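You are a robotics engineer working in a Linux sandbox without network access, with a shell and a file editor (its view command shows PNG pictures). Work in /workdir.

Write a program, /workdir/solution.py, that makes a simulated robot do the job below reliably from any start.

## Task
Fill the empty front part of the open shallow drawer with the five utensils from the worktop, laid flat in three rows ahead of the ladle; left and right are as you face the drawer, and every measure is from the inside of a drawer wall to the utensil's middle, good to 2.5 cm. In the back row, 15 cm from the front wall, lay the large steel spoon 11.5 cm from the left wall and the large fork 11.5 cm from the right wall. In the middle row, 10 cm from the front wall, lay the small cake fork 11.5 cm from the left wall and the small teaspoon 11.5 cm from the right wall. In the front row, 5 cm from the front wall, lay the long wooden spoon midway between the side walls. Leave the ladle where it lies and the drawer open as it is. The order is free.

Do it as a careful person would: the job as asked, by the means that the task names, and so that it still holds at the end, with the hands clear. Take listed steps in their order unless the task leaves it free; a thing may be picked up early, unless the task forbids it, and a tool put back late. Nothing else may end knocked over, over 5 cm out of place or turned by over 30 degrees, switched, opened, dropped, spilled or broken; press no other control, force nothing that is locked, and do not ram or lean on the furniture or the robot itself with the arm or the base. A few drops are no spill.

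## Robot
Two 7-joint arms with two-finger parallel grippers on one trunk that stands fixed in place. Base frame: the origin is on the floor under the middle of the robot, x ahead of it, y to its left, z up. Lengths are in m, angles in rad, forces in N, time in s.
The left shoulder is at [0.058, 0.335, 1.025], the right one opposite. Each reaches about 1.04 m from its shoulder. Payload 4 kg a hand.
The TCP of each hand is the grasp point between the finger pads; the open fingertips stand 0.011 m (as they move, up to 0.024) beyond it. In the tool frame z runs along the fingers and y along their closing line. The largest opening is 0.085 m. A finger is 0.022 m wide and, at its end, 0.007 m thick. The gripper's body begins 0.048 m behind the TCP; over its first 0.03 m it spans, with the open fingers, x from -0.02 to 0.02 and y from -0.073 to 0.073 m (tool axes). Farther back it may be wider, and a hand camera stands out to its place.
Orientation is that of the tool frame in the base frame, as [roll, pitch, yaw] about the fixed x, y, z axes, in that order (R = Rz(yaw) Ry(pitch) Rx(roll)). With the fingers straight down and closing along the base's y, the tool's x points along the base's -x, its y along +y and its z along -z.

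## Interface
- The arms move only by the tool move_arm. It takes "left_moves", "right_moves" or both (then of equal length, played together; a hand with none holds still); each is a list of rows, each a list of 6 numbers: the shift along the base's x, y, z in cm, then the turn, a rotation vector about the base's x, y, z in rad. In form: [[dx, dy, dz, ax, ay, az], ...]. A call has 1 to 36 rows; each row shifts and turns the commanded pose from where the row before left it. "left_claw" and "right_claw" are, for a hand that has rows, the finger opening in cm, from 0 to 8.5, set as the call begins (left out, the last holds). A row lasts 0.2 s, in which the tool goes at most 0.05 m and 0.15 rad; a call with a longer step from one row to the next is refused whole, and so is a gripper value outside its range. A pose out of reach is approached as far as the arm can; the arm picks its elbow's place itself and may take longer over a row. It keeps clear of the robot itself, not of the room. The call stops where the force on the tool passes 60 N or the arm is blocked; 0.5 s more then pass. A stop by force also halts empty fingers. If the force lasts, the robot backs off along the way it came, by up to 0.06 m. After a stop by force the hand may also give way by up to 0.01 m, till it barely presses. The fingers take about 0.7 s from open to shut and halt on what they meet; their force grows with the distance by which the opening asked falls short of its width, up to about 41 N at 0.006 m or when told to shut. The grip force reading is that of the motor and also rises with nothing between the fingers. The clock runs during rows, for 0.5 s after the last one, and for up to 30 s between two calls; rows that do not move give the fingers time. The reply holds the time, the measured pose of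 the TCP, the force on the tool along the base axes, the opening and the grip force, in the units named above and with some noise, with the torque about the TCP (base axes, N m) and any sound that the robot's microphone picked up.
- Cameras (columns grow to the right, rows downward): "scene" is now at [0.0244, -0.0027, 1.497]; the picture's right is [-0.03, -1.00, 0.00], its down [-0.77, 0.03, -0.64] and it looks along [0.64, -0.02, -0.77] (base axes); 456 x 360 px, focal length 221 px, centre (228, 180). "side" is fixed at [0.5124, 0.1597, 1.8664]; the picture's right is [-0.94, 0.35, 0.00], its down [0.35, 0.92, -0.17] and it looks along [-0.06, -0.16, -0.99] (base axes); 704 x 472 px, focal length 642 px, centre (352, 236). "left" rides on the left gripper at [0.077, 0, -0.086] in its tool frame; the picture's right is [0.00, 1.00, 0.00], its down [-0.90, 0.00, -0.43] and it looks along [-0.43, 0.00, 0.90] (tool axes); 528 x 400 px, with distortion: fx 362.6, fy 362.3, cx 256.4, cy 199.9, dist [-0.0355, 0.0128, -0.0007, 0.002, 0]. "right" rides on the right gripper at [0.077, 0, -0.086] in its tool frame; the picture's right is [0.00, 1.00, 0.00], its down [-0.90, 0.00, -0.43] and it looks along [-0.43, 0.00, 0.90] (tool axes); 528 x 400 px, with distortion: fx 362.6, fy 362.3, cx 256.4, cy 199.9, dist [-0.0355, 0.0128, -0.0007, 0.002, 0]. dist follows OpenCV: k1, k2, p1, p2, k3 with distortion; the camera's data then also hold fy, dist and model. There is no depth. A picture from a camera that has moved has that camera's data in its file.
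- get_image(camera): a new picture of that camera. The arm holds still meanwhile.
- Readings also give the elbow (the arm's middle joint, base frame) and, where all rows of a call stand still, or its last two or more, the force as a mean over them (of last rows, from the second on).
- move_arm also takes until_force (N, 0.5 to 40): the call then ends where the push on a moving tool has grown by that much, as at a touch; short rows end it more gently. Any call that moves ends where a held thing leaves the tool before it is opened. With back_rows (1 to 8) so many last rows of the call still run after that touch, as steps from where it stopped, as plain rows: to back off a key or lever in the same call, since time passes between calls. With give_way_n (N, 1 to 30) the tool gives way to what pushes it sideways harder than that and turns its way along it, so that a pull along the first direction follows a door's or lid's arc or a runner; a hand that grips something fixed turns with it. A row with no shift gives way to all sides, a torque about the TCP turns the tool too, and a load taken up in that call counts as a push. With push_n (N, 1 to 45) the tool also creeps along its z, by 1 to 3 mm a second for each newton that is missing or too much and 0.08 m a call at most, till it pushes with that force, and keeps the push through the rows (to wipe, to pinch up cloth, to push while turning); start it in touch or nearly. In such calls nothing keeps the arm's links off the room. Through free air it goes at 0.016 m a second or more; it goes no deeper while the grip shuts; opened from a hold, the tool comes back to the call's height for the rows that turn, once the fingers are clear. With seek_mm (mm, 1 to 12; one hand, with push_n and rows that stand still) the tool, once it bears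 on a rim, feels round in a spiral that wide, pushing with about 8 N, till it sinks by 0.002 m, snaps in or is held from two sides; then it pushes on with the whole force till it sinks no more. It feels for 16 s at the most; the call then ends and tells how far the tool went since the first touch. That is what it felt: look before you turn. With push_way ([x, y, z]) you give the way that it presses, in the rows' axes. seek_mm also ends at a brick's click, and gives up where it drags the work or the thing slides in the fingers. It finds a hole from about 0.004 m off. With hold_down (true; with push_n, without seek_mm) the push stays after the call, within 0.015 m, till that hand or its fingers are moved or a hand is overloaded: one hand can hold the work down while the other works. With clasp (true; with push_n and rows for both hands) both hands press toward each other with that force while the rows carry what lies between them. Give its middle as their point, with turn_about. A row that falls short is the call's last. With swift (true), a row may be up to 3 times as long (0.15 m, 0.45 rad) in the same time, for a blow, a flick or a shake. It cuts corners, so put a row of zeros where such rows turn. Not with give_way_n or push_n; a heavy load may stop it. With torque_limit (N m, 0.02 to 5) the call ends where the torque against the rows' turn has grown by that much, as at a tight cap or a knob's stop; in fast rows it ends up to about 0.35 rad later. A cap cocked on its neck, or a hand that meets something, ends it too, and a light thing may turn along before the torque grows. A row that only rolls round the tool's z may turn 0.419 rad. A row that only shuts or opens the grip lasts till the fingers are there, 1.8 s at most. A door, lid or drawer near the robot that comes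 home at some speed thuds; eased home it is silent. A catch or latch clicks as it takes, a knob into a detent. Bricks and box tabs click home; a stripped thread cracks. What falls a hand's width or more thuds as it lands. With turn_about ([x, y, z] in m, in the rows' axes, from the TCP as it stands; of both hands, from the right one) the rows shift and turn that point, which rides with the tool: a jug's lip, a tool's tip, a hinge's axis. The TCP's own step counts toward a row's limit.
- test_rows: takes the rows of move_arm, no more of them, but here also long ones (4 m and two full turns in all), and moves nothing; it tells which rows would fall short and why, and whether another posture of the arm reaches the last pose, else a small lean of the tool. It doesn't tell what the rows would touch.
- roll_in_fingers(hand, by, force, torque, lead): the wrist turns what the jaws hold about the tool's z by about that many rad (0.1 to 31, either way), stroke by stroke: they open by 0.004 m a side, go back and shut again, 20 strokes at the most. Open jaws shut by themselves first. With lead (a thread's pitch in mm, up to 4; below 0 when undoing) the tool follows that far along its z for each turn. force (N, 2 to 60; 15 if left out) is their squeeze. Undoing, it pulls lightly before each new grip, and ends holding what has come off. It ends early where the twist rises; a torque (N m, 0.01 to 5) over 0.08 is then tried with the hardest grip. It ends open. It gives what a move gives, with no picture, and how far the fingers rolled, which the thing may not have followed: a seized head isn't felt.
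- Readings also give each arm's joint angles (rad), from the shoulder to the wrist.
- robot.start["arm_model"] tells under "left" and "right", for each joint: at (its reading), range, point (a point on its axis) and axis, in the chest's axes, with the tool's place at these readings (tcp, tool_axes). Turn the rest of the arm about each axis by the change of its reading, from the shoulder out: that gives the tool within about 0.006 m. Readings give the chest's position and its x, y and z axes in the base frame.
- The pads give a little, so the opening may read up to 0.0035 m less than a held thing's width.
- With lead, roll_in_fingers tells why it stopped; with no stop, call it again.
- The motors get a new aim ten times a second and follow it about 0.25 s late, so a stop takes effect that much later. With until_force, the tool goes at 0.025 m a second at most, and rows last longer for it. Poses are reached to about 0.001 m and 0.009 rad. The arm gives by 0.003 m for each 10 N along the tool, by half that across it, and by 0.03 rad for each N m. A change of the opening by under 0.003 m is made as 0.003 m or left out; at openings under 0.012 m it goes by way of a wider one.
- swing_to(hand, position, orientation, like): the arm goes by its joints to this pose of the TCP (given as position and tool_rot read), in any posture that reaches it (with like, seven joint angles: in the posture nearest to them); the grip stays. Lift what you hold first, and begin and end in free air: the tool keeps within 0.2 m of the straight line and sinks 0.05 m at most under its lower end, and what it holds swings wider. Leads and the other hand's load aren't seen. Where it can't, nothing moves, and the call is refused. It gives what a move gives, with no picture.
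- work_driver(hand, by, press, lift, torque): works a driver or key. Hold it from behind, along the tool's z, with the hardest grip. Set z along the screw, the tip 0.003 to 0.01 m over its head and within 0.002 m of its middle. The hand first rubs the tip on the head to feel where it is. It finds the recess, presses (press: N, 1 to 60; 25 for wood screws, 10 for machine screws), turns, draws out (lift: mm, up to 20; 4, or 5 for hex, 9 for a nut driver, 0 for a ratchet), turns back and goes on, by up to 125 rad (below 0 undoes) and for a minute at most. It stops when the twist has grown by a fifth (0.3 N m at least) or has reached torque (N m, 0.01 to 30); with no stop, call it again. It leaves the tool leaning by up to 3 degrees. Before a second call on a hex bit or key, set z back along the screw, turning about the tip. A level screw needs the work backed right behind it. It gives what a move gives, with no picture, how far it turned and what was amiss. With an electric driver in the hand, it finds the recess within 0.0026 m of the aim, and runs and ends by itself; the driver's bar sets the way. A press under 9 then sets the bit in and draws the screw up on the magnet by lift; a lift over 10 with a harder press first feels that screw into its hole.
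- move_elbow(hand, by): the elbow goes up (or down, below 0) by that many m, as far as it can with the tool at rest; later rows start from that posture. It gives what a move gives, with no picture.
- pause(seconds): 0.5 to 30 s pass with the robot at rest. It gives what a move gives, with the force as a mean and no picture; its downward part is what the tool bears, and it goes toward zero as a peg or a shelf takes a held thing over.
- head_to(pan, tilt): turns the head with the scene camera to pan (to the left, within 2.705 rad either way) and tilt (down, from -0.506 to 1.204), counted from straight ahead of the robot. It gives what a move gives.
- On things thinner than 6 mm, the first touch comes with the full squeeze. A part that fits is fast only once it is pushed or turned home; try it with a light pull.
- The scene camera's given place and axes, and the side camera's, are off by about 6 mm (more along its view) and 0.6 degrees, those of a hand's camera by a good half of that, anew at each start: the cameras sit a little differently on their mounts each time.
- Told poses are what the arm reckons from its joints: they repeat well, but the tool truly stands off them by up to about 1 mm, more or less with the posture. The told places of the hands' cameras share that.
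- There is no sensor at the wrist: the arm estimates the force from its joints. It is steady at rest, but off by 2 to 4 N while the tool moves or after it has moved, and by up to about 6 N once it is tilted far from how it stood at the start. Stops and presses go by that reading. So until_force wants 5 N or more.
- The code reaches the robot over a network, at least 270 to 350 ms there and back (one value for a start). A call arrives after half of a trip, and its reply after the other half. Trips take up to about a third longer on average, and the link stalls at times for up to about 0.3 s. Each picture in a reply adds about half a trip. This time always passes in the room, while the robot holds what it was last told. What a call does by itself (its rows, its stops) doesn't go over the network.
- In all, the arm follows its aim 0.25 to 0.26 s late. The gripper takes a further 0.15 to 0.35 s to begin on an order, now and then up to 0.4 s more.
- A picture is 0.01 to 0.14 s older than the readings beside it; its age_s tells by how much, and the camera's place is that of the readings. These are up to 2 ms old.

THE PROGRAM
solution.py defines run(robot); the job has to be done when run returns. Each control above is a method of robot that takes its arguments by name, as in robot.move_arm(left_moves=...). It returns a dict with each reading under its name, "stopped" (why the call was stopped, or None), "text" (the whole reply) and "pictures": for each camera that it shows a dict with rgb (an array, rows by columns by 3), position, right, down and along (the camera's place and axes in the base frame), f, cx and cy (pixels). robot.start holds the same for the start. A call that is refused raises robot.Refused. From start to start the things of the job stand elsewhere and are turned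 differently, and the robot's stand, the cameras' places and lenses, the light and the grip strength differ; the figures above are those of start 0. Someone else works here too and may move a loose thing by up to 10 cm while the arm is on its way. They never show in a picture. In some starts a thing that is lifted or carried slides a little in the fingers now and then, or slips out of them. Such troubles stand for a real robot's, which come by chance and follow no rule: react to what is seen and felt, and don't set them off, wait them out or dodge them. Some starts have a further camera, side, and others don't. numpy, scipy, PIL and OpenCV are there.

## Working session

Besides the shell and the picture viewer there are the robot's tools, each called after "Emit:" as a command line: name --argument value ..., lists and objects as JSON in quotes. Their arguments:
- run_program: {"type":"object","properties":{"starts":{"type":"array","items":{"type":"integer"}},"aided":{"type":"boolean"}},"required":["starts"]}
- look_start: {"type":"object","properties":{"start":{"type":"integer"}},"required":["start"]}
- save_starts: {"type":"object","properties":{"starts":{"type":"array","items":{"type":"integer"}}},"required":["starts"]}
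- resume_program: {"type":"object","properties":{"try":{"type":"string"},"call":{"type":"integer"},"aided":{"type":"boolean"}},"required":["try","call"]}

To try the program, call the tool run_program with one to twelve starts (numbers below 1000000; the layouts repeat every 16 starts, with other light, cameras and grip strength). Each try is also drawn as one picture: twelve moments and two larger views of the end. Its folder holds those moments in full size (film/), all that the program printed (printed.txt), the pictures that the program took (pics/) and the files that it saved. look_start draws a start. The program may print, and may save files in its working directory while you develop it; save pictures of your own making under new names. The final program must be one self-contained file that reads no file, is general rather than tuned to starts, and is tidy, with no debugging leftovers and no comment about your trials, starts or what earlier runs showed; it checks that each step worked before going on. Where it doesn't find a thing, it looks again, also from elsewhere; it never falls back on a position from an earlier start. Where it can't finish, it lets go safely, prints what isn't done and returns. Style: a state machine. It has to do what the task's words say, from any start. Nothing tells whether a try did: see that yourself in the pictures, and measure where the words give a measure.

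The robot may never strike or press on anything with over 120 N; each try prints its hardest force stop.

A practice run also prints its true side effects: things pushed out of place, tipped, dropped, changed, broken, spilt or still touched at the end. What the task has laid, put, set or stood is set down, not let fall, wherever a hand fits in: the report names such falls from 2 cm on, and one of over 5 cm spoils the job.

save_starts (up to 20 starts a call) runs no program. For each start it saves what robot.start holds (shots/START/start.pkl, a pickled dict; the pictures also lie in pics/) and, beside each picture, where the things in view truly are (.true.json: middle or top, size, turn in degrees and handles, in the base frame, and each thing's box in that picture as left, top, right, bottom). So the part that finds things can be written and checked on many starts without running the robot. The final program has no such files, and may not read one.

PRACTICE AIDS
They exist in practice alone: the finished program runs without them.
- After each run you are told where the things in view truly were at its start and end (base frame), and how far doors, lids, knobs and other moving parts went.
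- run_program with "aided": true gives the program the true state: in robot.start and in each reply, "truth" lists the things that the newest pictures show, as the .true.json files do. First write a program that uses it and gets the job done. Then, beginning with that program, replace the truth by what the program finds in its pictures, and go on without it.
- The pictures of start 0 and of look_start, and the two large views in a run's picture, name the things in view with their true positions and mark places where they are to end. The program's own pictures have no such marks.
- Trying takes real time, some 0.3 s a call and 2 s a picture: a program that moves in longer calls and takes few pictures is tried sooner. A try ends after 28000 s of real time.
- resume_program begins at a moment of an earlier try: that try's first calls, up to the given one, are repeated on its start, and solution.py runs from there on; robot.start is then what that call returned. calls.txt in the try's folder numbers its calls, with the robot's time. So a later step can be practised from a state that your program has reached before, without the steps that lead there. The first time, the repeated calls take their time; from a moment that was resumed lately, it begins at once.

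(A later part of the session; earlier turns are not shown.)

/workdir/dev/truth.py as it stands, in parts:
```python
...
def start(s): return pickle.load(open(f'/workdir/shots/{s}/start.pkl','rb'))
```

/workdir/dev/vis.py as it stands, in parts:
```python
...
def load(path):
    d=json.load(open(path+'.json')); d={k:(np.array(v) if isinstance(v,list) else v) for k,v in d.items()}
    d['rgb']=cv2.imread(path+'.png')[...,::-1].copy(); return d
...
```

```bash
cd /workdir && cat src/40_plan.py; cat dev/spy.py dev/flip.py dev/summ.py dev/trace.py
```

```text
# ---------------------------------------------------------------- planning


@dataclass(frozen=True, eq=False)
class Plan:
    """How one arm takes a utensil and lays it down again."""
    arm: Arm
    distance: float  # of the grip from the utensil's middle, toward its head
    width: float
    opening: float
    flipped: bool  # the camera is on the handle's side
    pick: np.ndarray
    cost: float
    goal: np.ndarray = None
    place: np.ndarray = None


def shortfall(have, want):
    """A cost that grows quickly as a clearance falls under what is wanted."""
    return (np.maximum(want - have, 0) / 0.004) ** 2


def tightness(kitchen, pose, opening, heights=(0, 0.025, 0.05, 0.075, 0.1)):
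    """The cost of the hand's nearness to things on its way down to a pose in the drawer."""
    points = hand_points(opening) @ tool_axes(pose).T
    furniture, ladle = kitchen.clearances([points + drawn_back(pose, h)[:3] for h in heights])
    return shortfall(furniture, 0.015) + min(shortfall(ladle, 0.01), AWKWARD)


def finger_clearance(point, yaw, opening, neighbours):
    """Distance between the open fingers' footprint and the other utensils."""
    local = np.abs((neighbours - point) @ turn_about_z(yaw))[:, :2]
    return (local - [0.012, opening / 2 + 0.010]).max(axis=1).min(initial=1.0)


def outlines_beside(kitchen, point, sightings):
    """Points on the outlines of the utensils that lie on the same surface as the point."""
    return np.vstack([np.empty((0, 3))] + [
        sighting.outline() for sighting in sightings
        if kitchen.in_drawer(sighting.middle) == kitchen.in_drawer(point)])


def ways_to_pick(kitchen, arms, sighting, neighbours, failed_grips):
    """Every arm, grip and lean by which the utensil can be taken, as plans without a goal."""
    utensil = sighting.utensil
    leans = list(product([0.0], TILTS[1:-1]) if utensil.steel else product(ROLLS, TILTS))
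    grips = utensil.grips + (utensil.last_resort if len(failed_grips) >= 3 else [])
    for rank, (distance, width) in enumerate(grips):
        point = sighting.point(distance)
        crowding, opening = min(
            (shortfall(finger_clearance(point, sighting.yaw, width + gap, neighbours), 0.005)
             + 0.2 * shortfall(gap, 0.018), width + gap) for gap in (0.009, 0.012, 0.015, 0.018))
        grip_cost = 0.5 * rank + crowding + 1.5 * failed_grips.count(distance)
        if not kitchen.in_drawer(point):
            grip_cost += shortfall(kitchen.to_local(point)[0], kitchen.edge + 0.005)
        for arm, flipped in product(arms, (False, True)):
            yaw = arm.near_inward(sighting.yaw + flipped * np.pi)
            if abs(yaw - arm.inward) > np.radians(100):
                continue
            for roll, tilt in leans:
                pick = touching_pose(point, (yaw, roll, tilt), opening)
                overreach = arm.overreach(drawn_back(pick, TRAVEL_HEIGHT))
                # A lean lifts part of the fingertips off the surface, the more so on a wide grip.
                cost = (grip_cost + shortfall(-overreach, 0.0) + 2 * overreach
                        + abs(tilt) + (3 * tilt) ** 2
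                        + 2 * abs(roll) + (roll * (width + 0.007) / 0.004) ** 2)
                yield Plan(arm, distance, width, opening, flipped, pick, cost)


def laying_pose(kitchen, plan, middle, roll):
    """The pose in which the held utensil lies along the rows, with its middle at this point."""
    yaw = plan.arm.inward + kitchen.yaw
    point = middle + heading(yaw) * (-plan.distance if plan.flipped else plan.distance)
    return touching_pose(point, (yaw, roll, plan.pick[5]), plan.width)


def way_to_place(kitchen, plan, goal, rolls):
    """The cost and pose of laying a utensil down, rolled no more than the furniture demands."""
    options = []
    for roll in rolls:
        place = laying_pose(kitchen, plan, goal, roll)
        cost = shortfall(-plan.arm.overreach(place), 0.0) + 2 * abs(roll)
        if kitchen.in_drawer(goal):
            cost += tightness(kitchen, place, plan.width + RELEASE_GAP)
        options.append((cost, place))
    return min(options, key=lambda option: option[0])


def gate_pose(kitchen, plan, utensil):
    """The pose low in the drawer's roomy middle by which a utensil enters or leaves it.

    The utensil is thus never held high over its own place.
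    """
    u, v = (0.10, 0.0) if utensil.steel else (0.135, 0.045 * plan.arm.side)
    return lifted(laying_pose(kitchen, plan, kitchen.to_base([u, v, kitchen.floor]), 0.0), TRAVEL_HEIGHT)


def best_plan(kitchen, picks, sighting, goal):
    best, placings = None, {}
    for plan in picks:
        if best is not None and plan.cost > min(best.cost, AWKWARD):
            break
        rolls = ROLLS if sighting.utensil.steel else [plan.pick[4]]
        key = plan.arm.name, plan.distance, plan.flipped, plan.pick[5], rolls[0]
        if key not in placings:
            placings[key] = way_to_place(kitchen, plan, goal, rolls)
        cost, place = placings[key]
        if kitchen.in_drawer(sighting.middle):
            last = (lifted(place, TRAVEL_HEIGHT) if kitchen.in_drawer(goal)
                    else gate_pose(kitchen, plan, sighting.utensil))
            halfway = (lifted(plan.pick, TRAVEL_HEIGHT) + last) / 2
            cost += 0.6 * max(tightness(kitchen, plan.pick, plan.opening),
                              tightness(kitchen, halfway, plan.width, [0]))
        if best is None or plan.cost + cost < best.cost:
            best = replace(plan, cost=plan.cost + cost, goal=goal, place=place)
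    return best


def free_spot(kitchen, sighting, others):
    """A place at the worktop's front where a utensil can lie along the edge, clear of others."""
    def cost(spot):
        outline = Sighting(sighting.utensil, spot, kitchen.yaw - np.pi / 2).outline()
        gap = cdist(outline, outlines_beside(kitchen, spot, others)).min(initial=1.0)
        return shortfall(gap, 0.03) + np.linalg.norm(spot - sighting.middle)

    return min((kitchen.to_base([kitchen.edge + 0.055, v, kitchen.top])
                for v in (-0.3, -0.2, -0.12, 0.12, 0.2, 0.3)), key=cost)


def make_plan(kitchen, arms, sighting, others, failed_grips, goal_is_free, face_down):
    """The best way to lay a utensil at its goal or, for the time being, at the worktop's front.

    It goes there if its goal is taken. The wooden spoon also goes there if it cannot be
    gripped with the lean that the drawer's front wall demands of the hand that lays it.
    What lies face down is taken so that its handle can be offered to the other hand.
    """
    neighbours = outlines_beside(kitchen, sighting.middle, others)
    picks = sorted((plan for plan in ways_to_pick(kitchen, arms, sighting, neighbours, failed_grips)
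                    if not face_down or (plan.flipped and plan.distance > 0)), key=lambda plan: plan.cost)
    plan = best_plan(kitchen, picks, sighting, kitchen.goal(sighting.utensil))
    if goal_is_free and (plan.cost <= AWKWARD or sighting.utensil.steel):
        return plan
    return best_plan(kitchen, picks, sighting, free_spot(kitchen, sighting, others))


def route(kitchen, plan, utensil, start, end):
    """The poses by which a utensil is carried from over one pose to over another: low over
    each surface, and between the two only where the drawer is below."""
    last = [drawn_back(end, TRAVEL_HEIGHT)]
    if kitchen.in_drawer(start) == kitchen.in_drawer(end):
        return last
    gate = gate_pose(kitchen, plan, utensil)
    high = lifted(gate, kitchen.top - kitchen.floor)
    _, v, z = kitchen.to_local(high[:3])
    for shift in np.arange(0, 0.1, 0.01):
        brink = np.r_[kitchen.to_base([kitchen.edge + 0.04, v + shift * plan.arm.side, z]), gate[3:]]
        if plan.arm.overreach(brink) < 0:
            break
    return ([brink, high, gate] if kitchen.in_drawer(end) else [gate, high, brink]) + last


def turning_poses(kitchen, plan, utensil, helper):
    """The pose in which a utensil is offered over the worktop, and those of the level hand that
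    turns it over by the handle: waiting, taking, having turned, and drawn away."""
    middle = kitchen.to_base([kitchen.edge + 0.10, 0.0, kitchen.top + TURNING_HEIGHT])
    yaw = helper.inward + kitchen.yaw
    handle = middle - heading(yaw) * (utensil.length / 2 - 0.02) + 0.001 * UP
    roll = np.radians(86) * helper.side  # a full right angle would leave yaw and tilt undefined
    return laying_pose(kitchen, plan, middle, 0.0), [
        np.r_[handle - back * heading(yaw), yaw, way * roll, np.pi / 2]
        for back, way in ((0.07, 1), (0, 1), (0, -1), (0.07, -1))]


def roomier_shift(kitchen, sighting, neighbours):
    """A short shift after which there is room for the hand at the utensil's grip."""
    in_drawer = kitchen.in_drawer(sighting.middle)
    distance, width = sighting.utensil.grips[0]
    best_u = np.clip(sighting.utensil.row, 0.09, 0.125) if in_drawer else kitchen.edge + 0.08

    def cost(shift):
        point, outline = sighting.point(distance) + shift, sighting.outline() + shift
        u, v, _ = kitchen.to_local(point)
        total = 200 * max(abs(u - best_u) - 0.015, 0) + 10 * np.linalg.norm(shift)
        finger_room = finger_clearance(point, sighting.yaw, width + 0.015, neighbours)
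        total += min(shortfall(finger_room, 0.005), 4)
        total += min(shortfall(cdist(outline, neighbours).min(initial=1.0), 0.008), 2)
        if in_drawer:
            local = kitchen.to_local(outline)
            total += (100 * max(abs(v) - 0.15, 0) + 3 * shortfall(local[:, 0].min(), 0.008)
                      + 3 * shortfall(HALF_WIDTH - np.abs(local[:, 1]).max(), 0.008))
        return total

    steps = np.arange(-0.06, 0.061, 0.015)
    return min((np.array([x, y, 0.0]) for x, y in product(steps, steps) if np.hypot(x, y) > 0.02),
               key=cost)


def plan_slide(kitchen, arms, sighting, others):
    """The arm and the two poses by which shut fingertips slide a utensil to a roomier place."""
    neighbours = outlines_beside(kitchen, sighting.middle, others)
    shift = np.r_[roomier_shift(kitchen, sighting, neighbours), 0, 0, 0]
    leans = [(0, 0)] + [pair for lean in (-0.45, -0.3, -0.15, 0.15, 0.3, 0.45)
                        for pair in ((lean, 0), (0, lean))]
    options = []
    for share in (0.0, -0.15, -0.3, -0.42, 0.33):
        point = sighting.point(share * sighting.utensil.length)
        point_cost = 3 * abs(share) + shortfall(cdist([point], neighbours).min(initial=1.0), 0.016)
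        if not kitchen.in_drawer(point):
            point_cost += shortfall(kitchen.to_local(point)[0], kitchen.edge + 0.01)
        for arm, turn, (roll, tilt) in product(arms, np.radians([-90, -45, 0, 45, 90]), leans):
            pose = pressing_pose(point + 0.006 * UP, (arm.inward + turn, roll, tilt))
            overreach = arm.overreach(drawn_back(pose, TRAVEL_HEIGHT))
            cost = (point_cost + shortfall(-overreach, 0.0) + 2 * overreach
                    + 4 * abs(roll + tilt) + 0.2 * abs(turn))
            options.append((cost, arm, pose))

    best = (np.inf, None, None)
    for cost, arm, pose in sorted(options, key=lambda option: option[0]):
        if cost > best[0]:
            break
        if kitchen.in_drawer(sighting.middle):
            cost += max(tightness(kitchen, end, 0.0) for end in (pose, pose + shift))
        if cost < best[0]:
            best = cost, arm, pose
    cost, arm, pose = best
    return (arm, pose, pose + shift) if cost < 3 * AWKWARD else None




# ======== development wrapper
import pickle, time as _time
LOG=[]; SPY=None; TRACE=[]; NOTES=[]
class Spy:
    def __init__(s,r): s.r=r; s.start=r.start; s.Refused=r.Refused; s.truth={}; s.now=[]; s.tag=''; s.t=0; s.last={k:v for k,v in r.start.items() if k not in('pictures','text','truth')}; s.note(r.start)
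    def note(s,rep):
        if rep.get('truth') is not None: s.now=rep['truth']
        for t in rep.get('truth') or []: s.truth[t['name']]=t
    def keep(s,k,rep):
        s.t=rep['time']; s.last={k:v for k,v in rep.items() if k not in('pictures','text','truth')}
        if rep['stopped'] and 'as much as was asked' not in rep['stopped']: NOTES.append(f"   stop {rep['time']} {rep['stopped'][:90]}")
        TRACE.append((s.tag,k,s.last)); return rep
    def move_arm(s,**k): return s.keep(k,s.r.move_arm(**k))
    def swing_to(s,**k): NOTES.append('   swing '+k['hand']); return s.keep({k['hand']+'_moves':[]},s.r.swing_to(**k))
    def head_to(s,**k): return s.r.head_to(**k)
    def get_image(s,camera):
        rep=s.r.get_image(camera=camera); s.note(rep)
        p=dict(rep['pictures'][camera]); p['png']=cv2.imencode('.png',p.pop('rgb'))[1]
        LOG.append((s.tag,camera,p,dict(s.last,truth=rep.get('truth'),known=dict(s.truth),kitchen=vars(JOB.kitchen) if JOB.kitchen else None)))
        return rep
def _tell(s):
    t=SPY.truth.get(s.utensil.name); K=JOB.kitchen; u,v,_=K.to_local(s.middle)*1000
    e=''
    if t: c=np.array(t['centre']); e=f" e{s.shift_from(Sighting(s.utensil,np.r_[c[:2],s.middle[2]],np.radians(t['yaw'])))*1000:.0f}"+(f" t{t['tilt']}" if t['tilt'] else '')
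    return ("" if s.is_whole() else "~")+f"{s.utensil.name[:4]}({u:.0f},{v:.0f},{np.degrees(s.yaw):.0f}) {s.score:.2f}{e}"+(' side' if s.roll else '')
_find=find_utensils
def find_utensils(v,k,up):
    F=_find(v,k,up); NOTES.append(f'      pic {len(LOG)-1}: '+'; '.join(map(_tell,F))); return F
_creep=drawer_creep
def drawer_creep(v,k):
    c=_creep(v,k); t=SPY.truth.get('pan unit drawer'); NOTES.append(f'      creep {c*1000:.1f} total {JOB.creep*1000:.1f}'); return c
_follow=follow_utensil
def follow_utensil(v,k,s):
    f=_follow(v,k,s); NOTES.append(f'      near {len(LOG)-1}: '+(_tell(f) if f else 'None')); return f
def _wrap(name):
    f=getattr(Job,name)
    def g(self):
        SPY.tag=name+':'+(self.utensil.name if self.utensil else '')
        try: return f(self)
        finally:
            a,p=self.arm,self.plan; x=''
            if name=='grip': x=f' {a.name} s={p.distance} open={p.opening:.3f} w={a.opening:.4f} pick={np.degrees(p.pick[3:]).round()} place={np.degrees(p.place[3:]).round()} cost={p.cost:.1f} dz={(a.pose[2]-p.pick[2])*1000:.0f}'+('' if self.kitchen.in_drawer(p.goal) else ' STAGE')
            if name=='feel': x=' h='+str(np.round(np.array(getattr(self,'HEIGHTS',[]))*1000,1))+' t'+str(SPY.truth.get(self.utensil.name,{}).get('tilt'))
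            if name in('carry','turn_over'): x=f' w={a.opening:.4f}'
            if name in('find_drawer','recover','inspect','reset_drawer') and self.kitchen: x=' '+str(np.round(list(vars(self.kitchen).values()),4).tolist())
            if name!='choose': NOTES.append(f'{SPY.t:6.1f} {SPY.tag}'+x)
    setattr(Job,name,g)
for _s in State: _wrap(_s.name.lower())
def run(robot):
    global SPY,JOB
    SPY=Spy(robot); JOB=Job(SPY)
    try: JOB.run()
    finally:
        pickle.dump(LOG,open('log.pkl','wb')); pickle.dump(TRACE,open('trace.pkl','wb')); open('notes.txt','w').write('\n'.join(NOTES)+'\n')

# ======== practice only: first turns the steel utensils face down, to rehearse turning them back
FLIP_DONE=set()
_choose=Job.choose
def choose(self):
    s=_choose(self)
    if self.utensil and self.utensil.steel and self.utensil not in FLIP_DONE and self.utensil not in self.upset: self.face_down.add(self.utensil)
    return s
Job.choose=choose
_turn=Job.turn_over
def turn_over(self):
    global HEAD_DROP
    keep=HEAD_DROP
    if self.utensil not in FLIP_DONE: HEAD_DROP=-0.004
    FLIP_DONE.add(self.utensil)
    try: return _turn(self)
    finally:
        HEAD_DROP=keep; SPY.get_image(self.arm.name); t=SPY.truth[self.utensil.name]
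        NOTES.append(f"      held {np.round(np.array(t['centre'])-self.arm.pose[:3],3)} tilt {t['tilt']} yaw {t['yaw']}")
Job.turn_over=turn_over
import sys,re,glob,collections
for r in sorted(glob.glob(f'/workdir/runs/{sys.argv[1]}_*')):
    N=open(r+'/notes.txt').read().split('\n'); out=[]
    for i,l in enumerate(N):
        m=re.match(r'\s*([\d.]+) (\w+):(.*)',l)
        if 'chaos' in l and not m: out.append('\n  DROP'+l.split('[')[1].replace(' 0.',' .').rstrip(']')+':')
        elif 'left the tool' in l: out.append('slip')
        elif l.startswith('   stop'): out.append('STOP')
        elif m:
            st,nm=m[2],m[3][:4]
            if st in('recover','search','slide','check'):
                pic=next((x for x in N[i-1::-1] if x.startswith('      pic')),''); s=re.search(r'(?<!~)'+nm+r'(\(.*?\)) ([\d.]+)( e\d+)?( t\d+)?',pic)
                out.append({'recover':'R','search':'S','slide':'SLIDE','check':'ok'}[st]+('' if st=='slide' else ' '+nm+((s[1]+(s[4] or '') if st!='check' else '') if s else '?')))
            if st=='feel': out.append('FEEL '+nm+l.split('h=')[1].replace(' ',',').replace(',t',' t'))
            if st=='turn_over': out.append('TURN '+l.split('w=')[1])
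            if st=='reset_drawer': out.append('RESET')
            if st=='grip':
                w=re.search(r'open=([\d.]+) w=([\d.]+)',l)
                if abs(float(w[1])-float(w[2]))<0.003: out.append('MISS '+nm)
                elif 'STAGE' in l and nm!='wood': out.append('stage '+nm)
        elif 'near' in l and 'None' in l: out.append('nearNone')
    print(r.split('/')[-1],' '.join(out))
import pickle,sys,numpy as np
T=pickle.load(open(f'/workdir/runs/{sys.argv[1]}/trace.pkl','rb')); a,b=map(float,sys.argv[2:4])
for tag,k,r in T:
    if a<=r['time']<=b:
        h='left' if 'left_moves' in k else 'right'
        print(r['time'],tag,h[0],len(k[h+'_moves']),'claw',k.get(h+'_claw') and round(k[h+'_claw'],2),'uf' if k.get('until_force') else '',r[h+'_position'],'F',r[h+'_contact_force'],'w',r[h+'_gripper_width'],r[h+'_grasp_force'],(r['stopped'] or '')[:int(sys.argv[4]) if len(sys.argv)>4 else 60])
```

```bash
cd /workdir && cat src/30_vision.py; ls runs | tail -5; ls runs/025_start208; cat runs/025_start208/printed.txt | head -60
```

```text
# ---------------------------------------------------------------- seeing


def brightness_and_warmth(rgb, blur):
    """Two logarithmic channels, whose differences are free of the light's strength and colour."""
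    red, green, blue = cv2.split(np.log(cv2.GaussianBlur(rgb.astype(np.float32), (0, 0), blur) + 12))
    return cv2.merge([(red + green + blue) / 3, 0.8 * (red - blue)])


def edge_map(rgb, blur, half):
    """Per pixel, the strength of the edge there, and that times cosine and sine of twice its angle.

    Only crests of the contrast count, which leaves out soft shadows; a crest of `half` gives 0.5.
    """
    channels = brightness_and_warmth(rgb, blur)
    dx, dy = (cv2.Sobel(channels, -1, *order, scale=blur / 8) for order in ((1, 0), (0, 1)))
    xx, xy, yy = ((a * b).sum(axis=2) for a, b in ((dx, dx), (dx, dy), (dy, dy)))
    contrast, normal = np.sqrt(xx + yy), np.arctan2(2 * xy, xx - yy) / 2
    rows, columns = np.indices(contrast.shape, np.float32)
    beside = [cv2.remap(contrast, columns + step * np.cos(normal), rows + step * np.sin(normal),
                        cv2.INTER_LINEAR, borderMode=cv2.BORDER_REPLICATE)
              for step in (-2 * blur, 2 * blur)]
    crest = np.maximum(contrast - (beside[0] + beside[1]) / 2, 0)
    strength = crest / (crest + half)
    return cv2.merge([strength, -strength * np.cos(2 * normal), -strength * np.sin(2 * normal)])


def edge_strength(edges, angle):
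    """From 0 to 1, how plainly an edge runs at this angle."""
    agreement = edges[..., 1] * np.cos(2 * angle) + edges[..., 2] * np.sin(2 * angle)
    return np.maximum(1.5 * agreement - 0.5 * edges[..., 0], 0)


def grid_peak(score, start, steps, counts):
    """The peak of a score within so many steps of the start, to a ninth of a step."""
    for _ in range(3):
        grid = start + np.array(list(product(*(range(-n, n + 1) for n in counts)))) * steps
        batches = np.array_split(grid, len(grid) // 1000 + 1)
        start = grid[np.argmax(np.concatenate([score(batch) for batch in batches]))]
        steps, counts = np.divide(steps, 3), np.minimum(counts, 2)
    return start


class View:
    """A picture with its camera, and the hand that carries it, if any."""

    def __init__(self, picture, arm=None):
        self.picture, self.arm, self.rgb = picture, arm, np.asarray(picture["rgb"])
        self.axes = np.column_stack([picture["right"], picture["down"], picture["along"]])
        self.edge_maps = {}
        self.free = np.zeros(self.rgb.shape[:2], np.uint8)
        self.free[3:-3, 3:-3] = 1
        if arm:
            self.tcp, self.tool_axes, self.opening = arm.pose[:3], arm.axes, arm.opening
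            self.mask_fingers()

    @property
    def position(self):
        shift = self.tool_axes @ self.arm.camera_shift if self.arm else 0.0
        return np.asarray(self.picture["position"]) + shift

    def mask_fingers(self):
        half, tip = self.opening / 2, tip_depth(self.opening)
        corners = np.array([(x, half + y, tip + z) for x in (-0.013, 0.013) for y, z in (
            (-0.001, 0.001), (0.009, 0.001), (0.018, -0.02), (0.035, -0.05), (-0.001, -0.045))])
        for side in (1, -1):
            pixels = self.project(self.tcp + (corners * [1, side, 1]) @ self.tool_axes.T)
            corner = [[self.rgb.shape[1] * (side > 0), y] for y in (pixels[:, 1].min() + 90, 1000)]
            hull = cv2.convexHull(np.vstack([pixels, corner]).astype(np.int32))
            cv2.fillConvexPoly(self.free, hull, 0)

    def project(self, points):
        camera = self.picture
        local = (points - self.position) @ self.axes
        x, y = np.moveaxis(np.clip(local[..., :2] / np.maximum(local[..., 2:], 1e-3), -2, 2), -1, 0)
        k1, k2, p1, p2, k3 = camera.get("dist", np.zeros(5))
        r2 = x * x + y * y
        radial = 1 + r2 * (k1 + r2 * (k2 + r2 * k3))
        x, y = (x * radial + 2 * p1 * x * y + p2 * (r2 + 2 * x * x),
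                y * radial + 2 * p2 * x * y + p1 * (r2 + 2 * y * y))
        return np.stack([camera["cx"] + camera["f"] * x,
                         camera["cy"] + camera.get("fy", camera["f"]) * y], axis=-1)

    @staticmethod
    def sample(image, pixels, interpolation=cv2.INTER_LINEAR, outside=0):
        grid = pixels.reshape(-1, pixels.shape[-2], 2).astype(np.float32)
        values = cv2.remap(image, grid, None, interpolation, borderValue=outside)
        return values.reshape(pixels.shape[:-1] + image.shape[2:])

    def shows(self, points):
        return self.sample(self.free, self.project(points), cv2.INTER_NEAREST) > 0

    def edges_at(self, points, ways, blur, half):
        """The strength of edges that run through the points in these directions."""
        if (blur, half) not in self.edge_maps:
            self.edge_maps[blur, half] = edge_map(self.rgb, blur, half)
        typical = points.reshape(-1, *points.shape[-2:]).mean(axis=0)
        across, down = (self.project(typical + 0.001 * ways) - self.project(typical)).T
        edges = self.sample(self.edge_maps[blur, half], self.project(points))
        return edge_strength(edges, np.arctan2(down, across))

    def paling(self, first, second):
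        """From -1 to 1, how much paler the second points are; wood is dark in the blue channel."""
        blue = np.log(cv2.GaussianBlur(self.rgb[..., 2].astype(np.float32), (0, 0), 0.8) + 12)
        blue[self.free == 0] = np.nan
        pair = [self.sample(blue, self.project(points), outside=np.nan) for points in (first, second)]
        return np.nan_to_num(np.tanh((pair[1] - pair[0]) / 0.6))

    def warmth_at(self, points):
        colours = self.sample(self.rgb, self.project(points))
        return np.median(brightness_and_warmth(colours[None], 1.0)[..., 1])


def sample_lines(lines, step):
    return tuple(np.vstack(part) for part in zip(*(along_lines(line, step) for line in lines)))


def calibrate_camera(arm, views):
    """Finds how the camera sits off its told place, from the open fingertips in its pictures."""
    half, tip = views[0].opening / 2, tip_depth(views[0].opening)
    outline = FINGERTIP + [0, half, tip]
    points, ways = sample_lines([outline, outline * [1, -1, 1]], 0.001)

    def score(shifts, blur):
        offsets = points - shifts[:, None]
        return np.mean([view.edges_at(view.tcp + offsets @ view.tool_axes.T, ways @ view.tool_axes.T,
                                      blur, STRONG_EDGE).mean(axis=-1) for view in views], axis=0)

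    arm.camera_shift = np.zeros(3)
    rough = grid_peak(lambda shifts: score(shifts, 2.5), np.zeros(3), 0.0015, [8, 8, 9])
    arm.camera_shift = grid_peak(lambda shifts: score(shifts, 1.2), rough, 0.0005, [3, 3, 3])


def trust(view, kitchen, points, in_drawer):
    """How much an edge counts at these points of the worktop or of the drawer's floor.

    It is nothing out of sight, and less where the worktop's trim or the ladle may feign a utensil.
    """
    local, camera = kitchen.to_local(points), kitchen.to_local(view.position)
    past_edge = local[..., 0] - kitchen.edge
    if not in_drawer:
        on_trim = past_edge <= TRIM_WIDTH + 0.003
        return (view.shows(points) & (past_edge > -0.04)) * np.where(on_trim, 0.6, 1)

    def sight_line(z):
        return local + (camera - local) * ((z - local[..., 2:]) / (camera[2] - local[..., 2:]))

    back = np.maximum(sight_line(kitchen.top), sight_line(kitchen.top - WORKTOP_THICKNESS))[..., 0]
    front = np.minimum(local, sight_line(kitchen.floor + FRONT_HEIGHT))[..., 0]
    side = np.maximum(np.abs(local), np.abs(sight_line(kitchen.floor + SIDE_HEIGHT)))[..., 1]
    unhidden = (back < kitchen.edge - 0.003) & (front > 0.003) & (side < HALF_WIDTH - 0.003)
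    return (view.shows(points) & unhidden) * np.where(past_edge < 0, 1, 0.6)


def surface_edges(view, kitchen, in_drawer):
    """A top view of a surface: its points and, per direction, how plainly an edge runs near them."""
    level = kitchen.floor if in_drawer else kitchen.top
    low, high = (0.0, kitchen.edge + 0.07) if in_drawer else (kitchen.edge, kitchen.edge + WORKTOP_DEPTH)
    us = np.arange(low, high, CELL / 2)
    vs = kitchen.to_local(view.position)[1] + np.arange(-0.4, 0.4, CELL / 2)
    points = kitchen.to_base(np.stack(np.broadcast_arrays(us, vs[:, None], level + 0.004), axis=-1))
    weights = trust(view, kitchen, points, in_drawer)
    column, row, width, height = cv2.boundingRect((weights > 0).astype(np.uint8))
    if min(width, height) < 20:
        return None, None
    if in_drawer:  # what lies near the ladle is still proposed, and its score decides
        weights = np.ceil(weights)
    points, weights = (array[row:row + height, column:column + width] for array in (points, weights))
    edges = edge_map(view.sample(view.rgb, view.project(points)), 1.2, 2 * FAINT_EDGE)
    maps = []
    for angle in np.arange(DIRECTIONS) * np.pi / DIRECTIONS:
        strength = (edge_strength(edges, angle) * weights).astype(np.float32)
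        strength = cv2.dilate(strength, np.ones((2, 2)))
        maps.append((cv2.GaussianBlur(strength, (0, 0), 0.8)[::2, ::2] * 255).astype(np.uint16))
    return points[::2, ::2] - 0.004 * UP, np.array(maps)


def outline_matches(kitchen, utensil, roll, points, maps):
    """The likeliest places and turns of a utensil in a top view."""
    outline, ways = utensil.shape(roll)
    margin = int(utensil.length / 2 / CELL) + 3
    padded = np.pad(maps, ((0, 0), (margin, margin), (margin, margin)))
    rows, columns = maps.shape[1:]
    best, best_turn = np.zeros((rows, columns), np.float32), np.zeros((rows, columns))
    left = utensil.outline[:, 1] > 0
    groups = [np.flatnonzero((utensil.head == head) & (left == side))
              for head, side in product((False, True), repeat=2)]
    for turn in np.arange(0, 2 * np.pi, 0.006 / utensil.length):
        cells = np.rint(outline @ turn_about_z(turn).T / CELL).astype(int) + margin
        angles = np.arctan2(ways[:, 1], ways[:, 0]) + turn
        bins = np.rint(angles * DIRECTIONS / np.pi).astype(int) % DIRECTIONS
        score = 1.0
        for group in groups:
            total = np.zeros((rows, columns), np.uint16)
            chosen = group[np.linspace(0, len(group) - 1, 14).astype(int)]
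            for (column, row, _), direction in zip(cells[chosen], bins[chosen]):
                total += padded[direction, row:row + rows, column:column + columns]
            score = score * (total * np.float32(1 / 255 / len(chosen)))
        best_turn[score > best] = turn
        best = np.maximum(best, score)
    peaks = np.argwhere((best == cv2.dilate(best, np.ones((7, 7)))) & (best > 0.2 ** 4))
    peaks = sorted(map(tuple, peaks), key=lambda peak: -best[peak])[:4]
    return [Sighting(utensil, points[peak], wrap(best_turn[peak] + kitchen.yaw), roll=roll)
            for peak in peaks]


def fit_outline(view, kitchen, guess, blur):
    """Shifts and turns a utensil's outline until it lies on the picture's edges, and scores it."""
    utensil, frame = guess.utensil, turn_about_z(guess.yaw)
    points, ways = guess.outline(), guess.ways()
    toward_head = utensil.outline[:, :1] / utensil.length
    # Edges across the utensil are few, and they alone tell where it lies lengthwise.
    emphasis = 1 + 3 * np.abs(utensil.ways[:, 1])
    weights = trust(view, kitchen, points, kitchen.in_drawer(guess.middle)) * emphasis

    def score(changes):
        forward, head, tail = changes.T[..., None, None]
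        sideways = (head + tail) / 2 + (head - tail) * toward_head
        moved = points + forward * frame[:, 0] + sideways * frame[:, 1]
        return view.edges_at(moved, ways, blur, PLAIN_EDGE) @ weights

    forward, head, tail = grid_peak(score, np.zeros(3), [0.0015, 0.001, 0.001], [4, 5, 4])
    fit = replace(guess, middle=guess.middle + frame[:, :2] @ [forward, (head + tail) / 2],
                  yaw=guess.yaw + (head - tail) / utensil.length)
    return scored(view, kitchen, fit, blur)


def scored(view, kitchen, sighting, blur):
    """The sighting with a score from 0 to 1: how well edges bear out its outline's weakest parts."""
    outline, ways, in_drawer = sighting.outline(), sighting.ways(), kitchen.in_drawer(sighting.middle)
    weights, outward = trust(view, kitchen, outline, in_drawer), np.cross(UP, ways)
    visible = weights > 0
    nearby = outline + np.multiply.outer([-0.001, 0, 0.001], outward)
    edges = view.edges_at(nearby, ways, blur, FAINT_EDGE).max(axis=0) * weights
    means = sorted(edges[part & visible].mean() for part in sighting.utensil.parts
                   if visible[part].mean() > 0.4)
    if len(means) < 4 or not visible[sighting.utensil.head].any():
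        return replace(sighting, score=0.0, visible=visible)
    # Flat steel is greyer than the drawer, and not much warmer in colour than the worktop.
    inside, outside = (view.warmth_at((outline + step * outward)[visible]) for step in (-0.003, 0.008))
    grey = sighting.utensil.steel and not sighting.roll
    too_warm = (inside - outside - (0.0 if in_drawer else 0.42)) * grey
    score = np.mean(means[:3]) * np.interp(too_warm, (0, 0.2), (1, 0.6))
    return replace(sighting, score=score, visible=visible)


def find_utensils(view, kitchen, upset):
    """The utensils that a view shows, in full or in part, on the worktop or in the drawer.

    Forks that are among the upset ones are also looked for lying on their sides.
    """
    shapes = [(utensil, 0.0) for utensil in UTENSILS]
    shapes += product([utensil for utensil in upset if "fork" in utensil.name], (ON_ITS_SIDE, -ON_ITS_SIDE))
    fits = []
    for in_drawer in (False, True):
        points, maps = surface_edges(view, kitchen, in_drawer)
        if points is not None:
            fits += [fit_outline(view, kitchen, guess, 1.0) for shape in shapes
                     for guess in outline_matches(kitchen, *shape, points, maps)]
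    found = {}
    for fit in sorted(fits, key=lambda fit: -fit.score):
        # The same edges cannot belong to two utensils, so the better fit keeps them.
        taken = np.any([other.holds(fit.outline(), 0.003) for other in found.values()], axis=0)
        own = fit.visible & ~taken
        if fit.score > DOUBTFUL_SCORE and own.mean() > max(0.4, 0.55 * fit.visible.mean()):
            found.setdefault((fit.utensil, fit.is_whole()), fit)
    return list(found.values())


def follow_utensil(view, kitchen, sighting):
    """The utensil as seen from just above it, or None if it no longer lies about where it was."""
    fit = fit_outline(view, kitchen, sighting, 2.8)
    return fit if fit.score > min(0.75 * sighting.score, SURE_SCORE) else None


def kitchen_lines(kitchen):
    """Points on the rims of the drawer and the worktop, and for each the way to its paler side."""
    front, side = kitchen.floor + FRONT_HEIGHT, kitchen.floor + SIDE_HEIGHT
    across = [(0, kitchen.floor, -1), (0, front, -1), (-FRONT_THICKNESS, front, 1),
              (kitchen.edge + TRIM_WIDTH, kitchen.top, 1), (kitchen.edge, kitchen.top, 1),
              (kitchen.edge + 0.002, kitchen.top - WORKTOP_THICKNESS, 1)]
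    lengthwise = [(HALF_WIDTH, kitchen.floor, 1), (HALF_WIDTH, side, 1),
                  (HALF_WIDTH + SIDE_THICKNESS, side, -1)]
    marks = [(u, v, z, way, 0, 0) for u, z, way in across for v in np.linspace(-0.22, 0.22, 16)]
    marks += [(u, sign * v, z, 0, sign * way, 0) for v, z, way in lengthwise
              for u in np.linspace(0.02, 0.18, 10) for sign in (1, -1)]
    points, ways = np.hsplit(np.array(marks), 2)
    return kitchen.to_base(points), ways @ turn_about_z(kitchen.yaw).T


def fit_lines(views, kitchen, width, steps, counts):
    """Moves the kitchen onto the views' rims: along x, y and z, about z, and by the drawer's opening.

    Returns the kitchen and, from 0 to 1, how plainly its rims show in contrasts over this width.
    """
    points, ways = kitchen_lines(kitchen)
    turning = np.cross(UP, points - [kitchen.x, kitchen.y, 0])
    opening = np.outer(kitchen.to_local(points)[:, 0] > kitchen.edge - 0.001, heading(kitchen.yaw))

    def score(changes):
        moved = (points + changes[:, None, :3] + changes[:, 3:4, None] * turning
                 + changes[:, 4:, None] * opening)
        return sum(view.paling(moved - ways * width / 2, moved + ways * width / 2).sum(axis=1)
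                   for view in views)

    x, y, z, yaw, edge = change = grid_peak(score, np.zeros(5), steps, counts)
    quality = score(change[None])[0] / max(sum(view.shows(points).sum() for view in views), 1)
    return Kitchen(kitchen.x + x, kitchen.y + y, kitchen.yaw + yaw,
                   kitchen.floor + z, kitchen.top + z, kitchen.edge + edge), quality


def locate_kitchen(view):
    """Roughly where the open drawer is, anywhere within the arms' reach."""
    middle_of_reach = Kitchen(0.32, 0.0, 0.0, 0.78, 0.78 + DRAWER_DROP, 0.22)
    rough, _ = fit_lines([view], middle_of_reach, 0.014,
                         [0.01, 0.008, 0.015, 0.05, 0.0], [20, 30, 4, 3, 0])
    return fit_lines([view], rough, 0.008, [0.005, 0.003, 0.008, 0.015, 0.01], [3, 2, 2, 1, 2])[0]


def fit_kitchen(views, guess):
    """The kitchen as the hand cameras see it, or None if they don't bear the guess out."""
    rough, _ = fit_lines(views, guess, 0.009, [0.005, 0.005, 0.008, 0.02, 0.008], [8, 5, 7, 1, 2])
    kitchen, quality = fit_lines(views, rough, 0.004,
                                 [0.0015, 0.0015, 0.002, 0.005, 0.002], [2, 2, 3, 2, 2])
    return kitchen if quality > SURE_SCORE else None


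def drawer_creep(views, kitchen):
    """How much farther in the views show the drawer than it was thought to be."""
    fit, quality = fit_lines(views, kitchen, 0.005, [0.003, 0, 0, 0, 0.003], [12, 0, 0, 0, 12])
    return fit.x - kitchen.x if quality > SURE_SCORE else 0.0
024_start206
024_start209
024_start215
024_start319
025_start208
calls.txt
film
film.png
log.pkl
notes.txt
pics
printed.txt
solution.py
trace.pkl
TURN_OVER: stopped in row 1 (left hand): the arm was blocked (upper arm on something outside); the commanded pose is now the measured one
TURN_OVER: stopped in row 1 (left hand): the arm was blocked (upper arm on something outside); the commanded pose is now the measured one
TURN_OVER: stopped in row 1 (left hand): the arm was blocked (upper arm on something outside); the commanded pose is now the measured one
TURN_OVER: stopped in row 27 (left hand): the arm was blocked (upper arm on something outside); the commanded pose is now the measured one
TURN_OVER: stopped in row 1 (left hand): the arm was blocked (upper arm on something outside); the commanded pose is now the measured one
RECOVER: the utensil slipped out of the fingers
TURN_OVER: stopped in row 24 (left hand): the arm was blocked (upper arm on something outside); the commanded pose is now the measured one
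TURN_OVER: stopped in row 1 (left hand): the arm was blocked (upper arm on something outside); the commanded pose is now the measured one
TURN_OVER: stopped in row 36 (left hand): the arm was blocked (upper arm on something outside); the commanded pose is now the measured one
TURN_OVER: stopped in row 5 (left hand): the arm was blocked (upper arm on something outside); the commanded pose is now the measured one
TURN_OVER: stopped in row 4 (left hand): the arm was blocked; the commanded pose is now the measured one
TURN_OVER: the utensil slipped out of the fingers
SET_DOWN: the utensil slipped out of the fingers
SET_DOWN: the utensil slipped out of the fingers
TURN_OVER: stopped in row 3 (left hand): the arm was blocked (upper arm on something outside); the commanded pose is now the measured one
TURN_OVER: stopped in row 3 (left hand): the arm was blocked (upper arm on something outside); the commanded pose is now the measured one
TURN_OVER: stopped in row 3 (left hand): the arm was blocked (upper arm on something outside); the commanded pose is now the measured one
GRIP: the utensil slipped out of the fingers
TURN_OVER: stopped in row 3 (left hand): the arm was blocked (upper arm on something outside); the commanded pose is now the measured one
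TURN_OVER: the utensil slipped out of the fingers
All five utensils are laid.
```

```bash
cd /workdir && cat > dev/elbow.py <<'EOF'
import pickle,sys,numpy as np
T=pickle.load(open(f'/workdir/runs/{sys.argv[1]}/trace.pkl','rb')); a,b=map(float,sys.argv[2:4])
for tag,k,r in T:
    if a<=r['time']<=b and (len(sys.argv)<5 or sys.argv[4] in tag):
        h='left' if 'left_moves' in k else 'right'
        print(r['time'],tag[:12],h[0],len(k[h+'_moves']),np.round(r[h+'_position'],3).tolist(),'E',np.round(r[h+'_elbow'],2).tolist(),'q',np.round(r[h+'_joint angles'],1).tolist(),'w',r[h+'_gripper_width'],(r['stopped'] or '')[:18])
EOF
grep -n "turn_over\|held\|feel" runs/025_start208/notes.txt | head -60; python3 dev/elbow.py 025_start208 0 260 turn
```

```text
22: 119.8 turn_over:spoon w=0.0376
23:      held [-0.001  0.058 -0.02 ] tilt 1 yaw -90.0
35: 185.0 turn_over:spoon w=0.0376
36:      held [-0.001  0.057 -0.018] tilt 1 yaw -90.0
48: 249.9 turn_over:spoon w=0.0380
49:      held [-0.002  0.053 -0.045] tilt 22 yaw -89.0
61: 309.6 turn_over:spoon w=0.0376
62:      held [ 0.001  0.061 -0.023] tilt 4 yaw -90.0
74: 373.0 turn_over:spoon w=0.0376
75:      held [-0.001  0.058 -0.024] tilt 5 yaw -89.0
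76:   stop 375.3 stopped in row 5 (right hand): the held thing left the tool; the commanded pose is now the
86: 405.8 feel:spoon h=[-3.2  6.4] t0
101: 480.5 turn_over:fork w=0.0239
102:      held [ 0.001  0.048 -0.022] tilt 1 yaw -91.0
114: 546.1 turn_over:fork w=0.0239
115:      held [ 0.     0.046 -0.026] tilt 5 yaw -90.0
127: 627.0 turn_over:fork w=0.0239
128:      held [-0.     0.047 -0.022] tilt 0 yaw -91.0
140: 680.5 turn_over:fork w=0.0239
141:      held [ 0.     0.046 -0.024] tilt 3 yaw -90.0
153: 759.0 turn_over:fork w=0.0239
154:      held [ 0.     0.048 -0.021] tilt 0 yaw -91.0
165:   stop 814.2 stopped in row 5 (right hand): the held thing left the tool; the commanded pose is now the
166: 814.2 turn_over:fork w=0.0000
167:      held [ 0.03   0.102 -0.107] tilt 0 yaw -93.0
176: 850.9 feel:fork h=[-3.4  5.9] t0
182:   stop 873.9 stopped in row 11 (left hand): the held thing left the tool; the commanded pose is now the
192: 908.9 feel:fork h=[-3.2  6.1] t0
198:   stop 931.1 stopped in row 12 (right hand): the held thing left the tool; the commanded pose is now th
211: 984.7 feel:fork h=[-3.2  6. ] t0
226:1045.4 turn_over:cake fork w=0.0184
227:      held [ 0.     0.041 -0.018] tilt 0 yaw -90.0
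239:1086.3 turn_over:cake fork w=0.0184
240:      held [-0.     0.044 -0.019] tilt 0 yaw -90.0
252:1130.9 turn_over:cake fork w=0.0184
253:      held [ 0.001  0.042 -0.019] tilt 0 yaw -90.0
262:   stop 1166.5 stopped in row 2 (right hand): the held thing left the tool; the commanded pose is now the
272:1196.3 feel:cake fork h=[-3.2  6. ] t0
287:1257.8 turn_over:teaspoon w=0.0256
288:      held [ 0.     0.04  -0.019] tilt 0 yaw -90.0
298:   stop 1294.8 stopped in row 5 (right hand): the held thing left the tool; the commanded pose is now the
299:1294.8 turn_over:teaspoon w=0.0000
300:      held [ 0.009 -0.015 -0.122] tilt 0 yaw -88.0
310:1325.6 feel:teaspoon h=[-3.2  6.3] t0
107.1 turn_over:sp r 5 [0.578, -0.06, 1.026] E [0.3, -0.21, 1.35] q [0.5, 0.7, 0.0, 0.9, -0.0, 1.5, 1.1] w 0.0376 
115.8 turn_over:sp l 36 [0.579, 0.148, 1.007] E [0.33, 0.65, 0.98] q [-0.8, 1.7, -1.6, 1.5, 0.2, 0.9, 3.0] w 0.0504 
117.4 turn_over:sp l 4 [0.582, 0.124, 1.01] E [0.34, 0.64, 0.96] q [-0.8, 1.7, -1.7, 1.5, 0.3, 0.9, 2.9] w 0.0504 stopped in row 4 (
118.5 turn_over:sp l 1 [0.582, 0.124, 1.01] E [0.34, 0.64, 0.96] q [-0.8, 1.7, -1.7, 1.5, 0.3, 0.9, 2.9] w 0.0504 
119.8 turn_over:sp l 1 [0.577, 0.138, 1.015] E [0.34, 0.64, 0.96] q [-0.8, 1.7, -1.8, 1.5, 0.4, 0.9, 2.8] w 0.0504 stopped in row 1 (
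172.9 turn_over:sp r 5 [0.578, -0.06, 1.026] E [0.3, -0.21, 1.35] q [0.5, 0.7, 0.0, 0.9, -0.0, 1.5, 1.1] w 0.0376 
181.1 turn_over:sp l 36 [0.579, 0.147, 1.008] E [0.33, 0.65, 0.98] q [-0.8, 1.7, -1.6, 1.5, 0.2, 0.9, 3.0] w 0.0504 
182.7 turn_over:sp l 4 [0.582, 0.121, 1.01] E [0.34, 0.64, 0.96] q [-0.8, 1.7, -1.7, 1.5, 0.3, 0.8, 2.9] w 0.0504 stopped in row 4 (
183.7 turn_over:sp l 1 [0.582, 0.121, 1.011] E [0.34, 0.64, 0.96] q [-0.8, 1.7, -1.7, 1.5, 0.3, 0.8, 2.9] w 0.0504 
185.0 turn_over:sp l 1 [0.577, 0.134, 1.017] E [0.34, 0.64, 0.96] q [-0.8, 1.7, -1.8, 1.5, 0.4, 0.9, 2.8] w 0.0504 stopped in row 1 (
237.8 turn_over:sp r 5 [0.579, -0.06, 1.027] E [0.3, -0.2, 1.35] q [0.5, 0.7, 0.1, 0.9, -0.1, 1.5, 1.1] w 0.038 
246.1 turn_over:sp l 36 [0.58, 0.149, 1.013] E [0.33, 0.65, 0.96] q [-0.8, 1.7, -1.7, 1.5, 0.3, 0.9, 2.9] w 0.0504 
247.6 turn_over:sp l 4 [0.583, 0.137, 1.01] E [0.34, 0.64, 0.96] q [-0.8, 1.7, -1.7, 1.5, 0.3, 0.9, 2.9] w 0.0504 stopped in row 4 (
248.6 turn_over:sp l 1 [0.583, 0.137, 1.01] E [0.34, 0.64, 0.96] q [-0.8, 1.7, -1.7, 1.5, 0.3, 0.9, 2.9] w 0.0504 
249.9 turn_over:sp l 1 [0.578, 0.144, 1.015] E [0.33, 0.64, 0.96] q [-0.8, 1.7, -1.8, 1.5, 0.4, 0.9, 2.8] w 0.0504 stopped in row 1 (
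```

```bash
cd /workdir && python3 dev/elbow.py 025_start208 280 380 turn; echo; python3 dev/elbow.py 025_start208 780 816 turn; echo;  python3 dev/elbow.py 025_start208 1270 1296 turn; python3 - <<'EOF'
import pickle,numpy as np
s=pickle.load(open('/workdir/shots/0/start.pkl','rb'))
m=s['arm_model']['left']
for k,v in m.items(): print(k,v)
EOF
```

```text
287.5 turn_over:sp r 5 [0.579, -0.061, 1.027] E [0.3, -0.2, 1.35] q [0.5, 0.7, 0.1, 0.9, -0.1, 1.5, 1.1] w 0.0376 
293.7 turn_over:sp l 30 [0.578, 0.146, 1.024] E [0.34, 0.64, 0.96] q [-0.8, 1.7, -1.8, 1.5, 0.4, 0.9, 2.8] w 0.0504 stopped in row 27 
294.7 turn_over:sp l 1 [0.578, 0.146, 1.024] E [0.34, 0.64, 0.96] q [-0.8, 1.7, -1.8, 1.5, 0.4, 0.9, 2.8] w 0.0504 
295.8 turn_over:sp l 1 [0.578, 0.145, 1.013] E [0.34, 0.64, 0.96] q [-0.8, 1.7, -1.8, 1.5, 0.4, 0.9, 2.8] w 0.0504 
303.6 turn_over:sp l 35 [0.301, 0.503, 1.112] E [-0.01, 0.42, 1.43] q [-2.1, 0.3, -1.8, 1.7, 0.3, 1.5, 1.8] w 0.0851 
309.6 turn_over:sp l 0 [0.3, 0.5, 1.12] E [0.04, 0.32, 1.44] q [-0.5, -0.0, 0.1, 1.7, 0.0, 1.5, 2.2] w 0.0851 
360.3 turn_over:sp r 5 [0.579, -0.061, 1.027] E [0.3, -0.19, 1.35] q [0.5, 0.7, 0.2, 0.9, -0.1, 1.5, 1.2] w 0.0376 
369.1 turn_over:sp l 36 [0.579, 0.147, 1.007] E [0.33, 0.65, 0.98] q [-0.8, 1.7, -1.6, 1.5, 0.2, 0.9, 3.0] w 0.0504 
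370.7 turn_over:sp l 4 [0.582, 0.123, 1.01] E [0.34, 0.64, 0.96] q [-0.8, 1.7, -1.7, 1.5, 0.3, 0.9, 2.9] w 0.0504 stopped in row 4 (
371.8 turn_over:sp l 1 [0.582, 0.123, 1.01] E [0.34, 0.64, 0.96] q [-0.8, 1.7, -1.7, 1.5, 0.3, 0.9, 2.9] w 0.0504 
373.0 turn_over:sp l 1 [0.577, 0.134, 1.014] E [0.34, 0.64, 0.96] q [-0.8, 1.7, -1.8, 1.5, 0.4, 0.9, 2.8] w 0.0504 stopped in row 1 (

814.2 turn_over:fo r 6 [0.595, -0.015, 1.012] E [0.32, -0.25, 1.34] q [0.3, 0.7, -0.2, 1.0, -0.1, 1.3, 1.1] w 0.0 stopped in row 5 (

1294.8 turn_over:te r 5 [0.579, -0.042, 1.027] E [0.3, -0.19, 1.34] q [0.6, 0.7, 0.1, 0.9, -0.1, 1.6, 1.1] w 0.0 stopped in row 5 (
at [-0.29496, 0.21014, -0.81105, 1.33151, 0.15184, 1.664, 2.65081]
range [[-3.05433, 3.05433], [-2.19911, 2.19911], [-3.05433, 3.05433], [0.03491, 2.53073], [-3.05433, 3.05433], [-2.04204, 2.04204], [-3.05433, 3.05433]]
point [[0.06, 0.33, -0.1284], [0.0584, 0.3351, 0.0], [0.0986, 0.354, 0.2058], [0.1375, 0.3612, 0.4125], [0.3175, 0.2579, 0.4326], [0.4105, 0.208, 0.4424], [0.4102, 0.2078, 0.275]]
axis [[0.0, 0.0, -1.0], [-0.2907, 0.9568, 0.0], [0.1996, 0.0606, 0.978], [0.4783, 0.8651, -0.1512], [0.8782, -0.4694, 0.0922], [0.4714, 0.8819, -0.0006], [-0.001, -0.0001, -1.0]]
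slides [False, False, False, False, False, False, False]
tcp [0.4101, 0.2078, 0.1329]
tool_axes [[-1.0, 0.0001, 0.001], [0.0001, 1.0, -0.0001], [-0.001, -0.0001, -1.0]]
```

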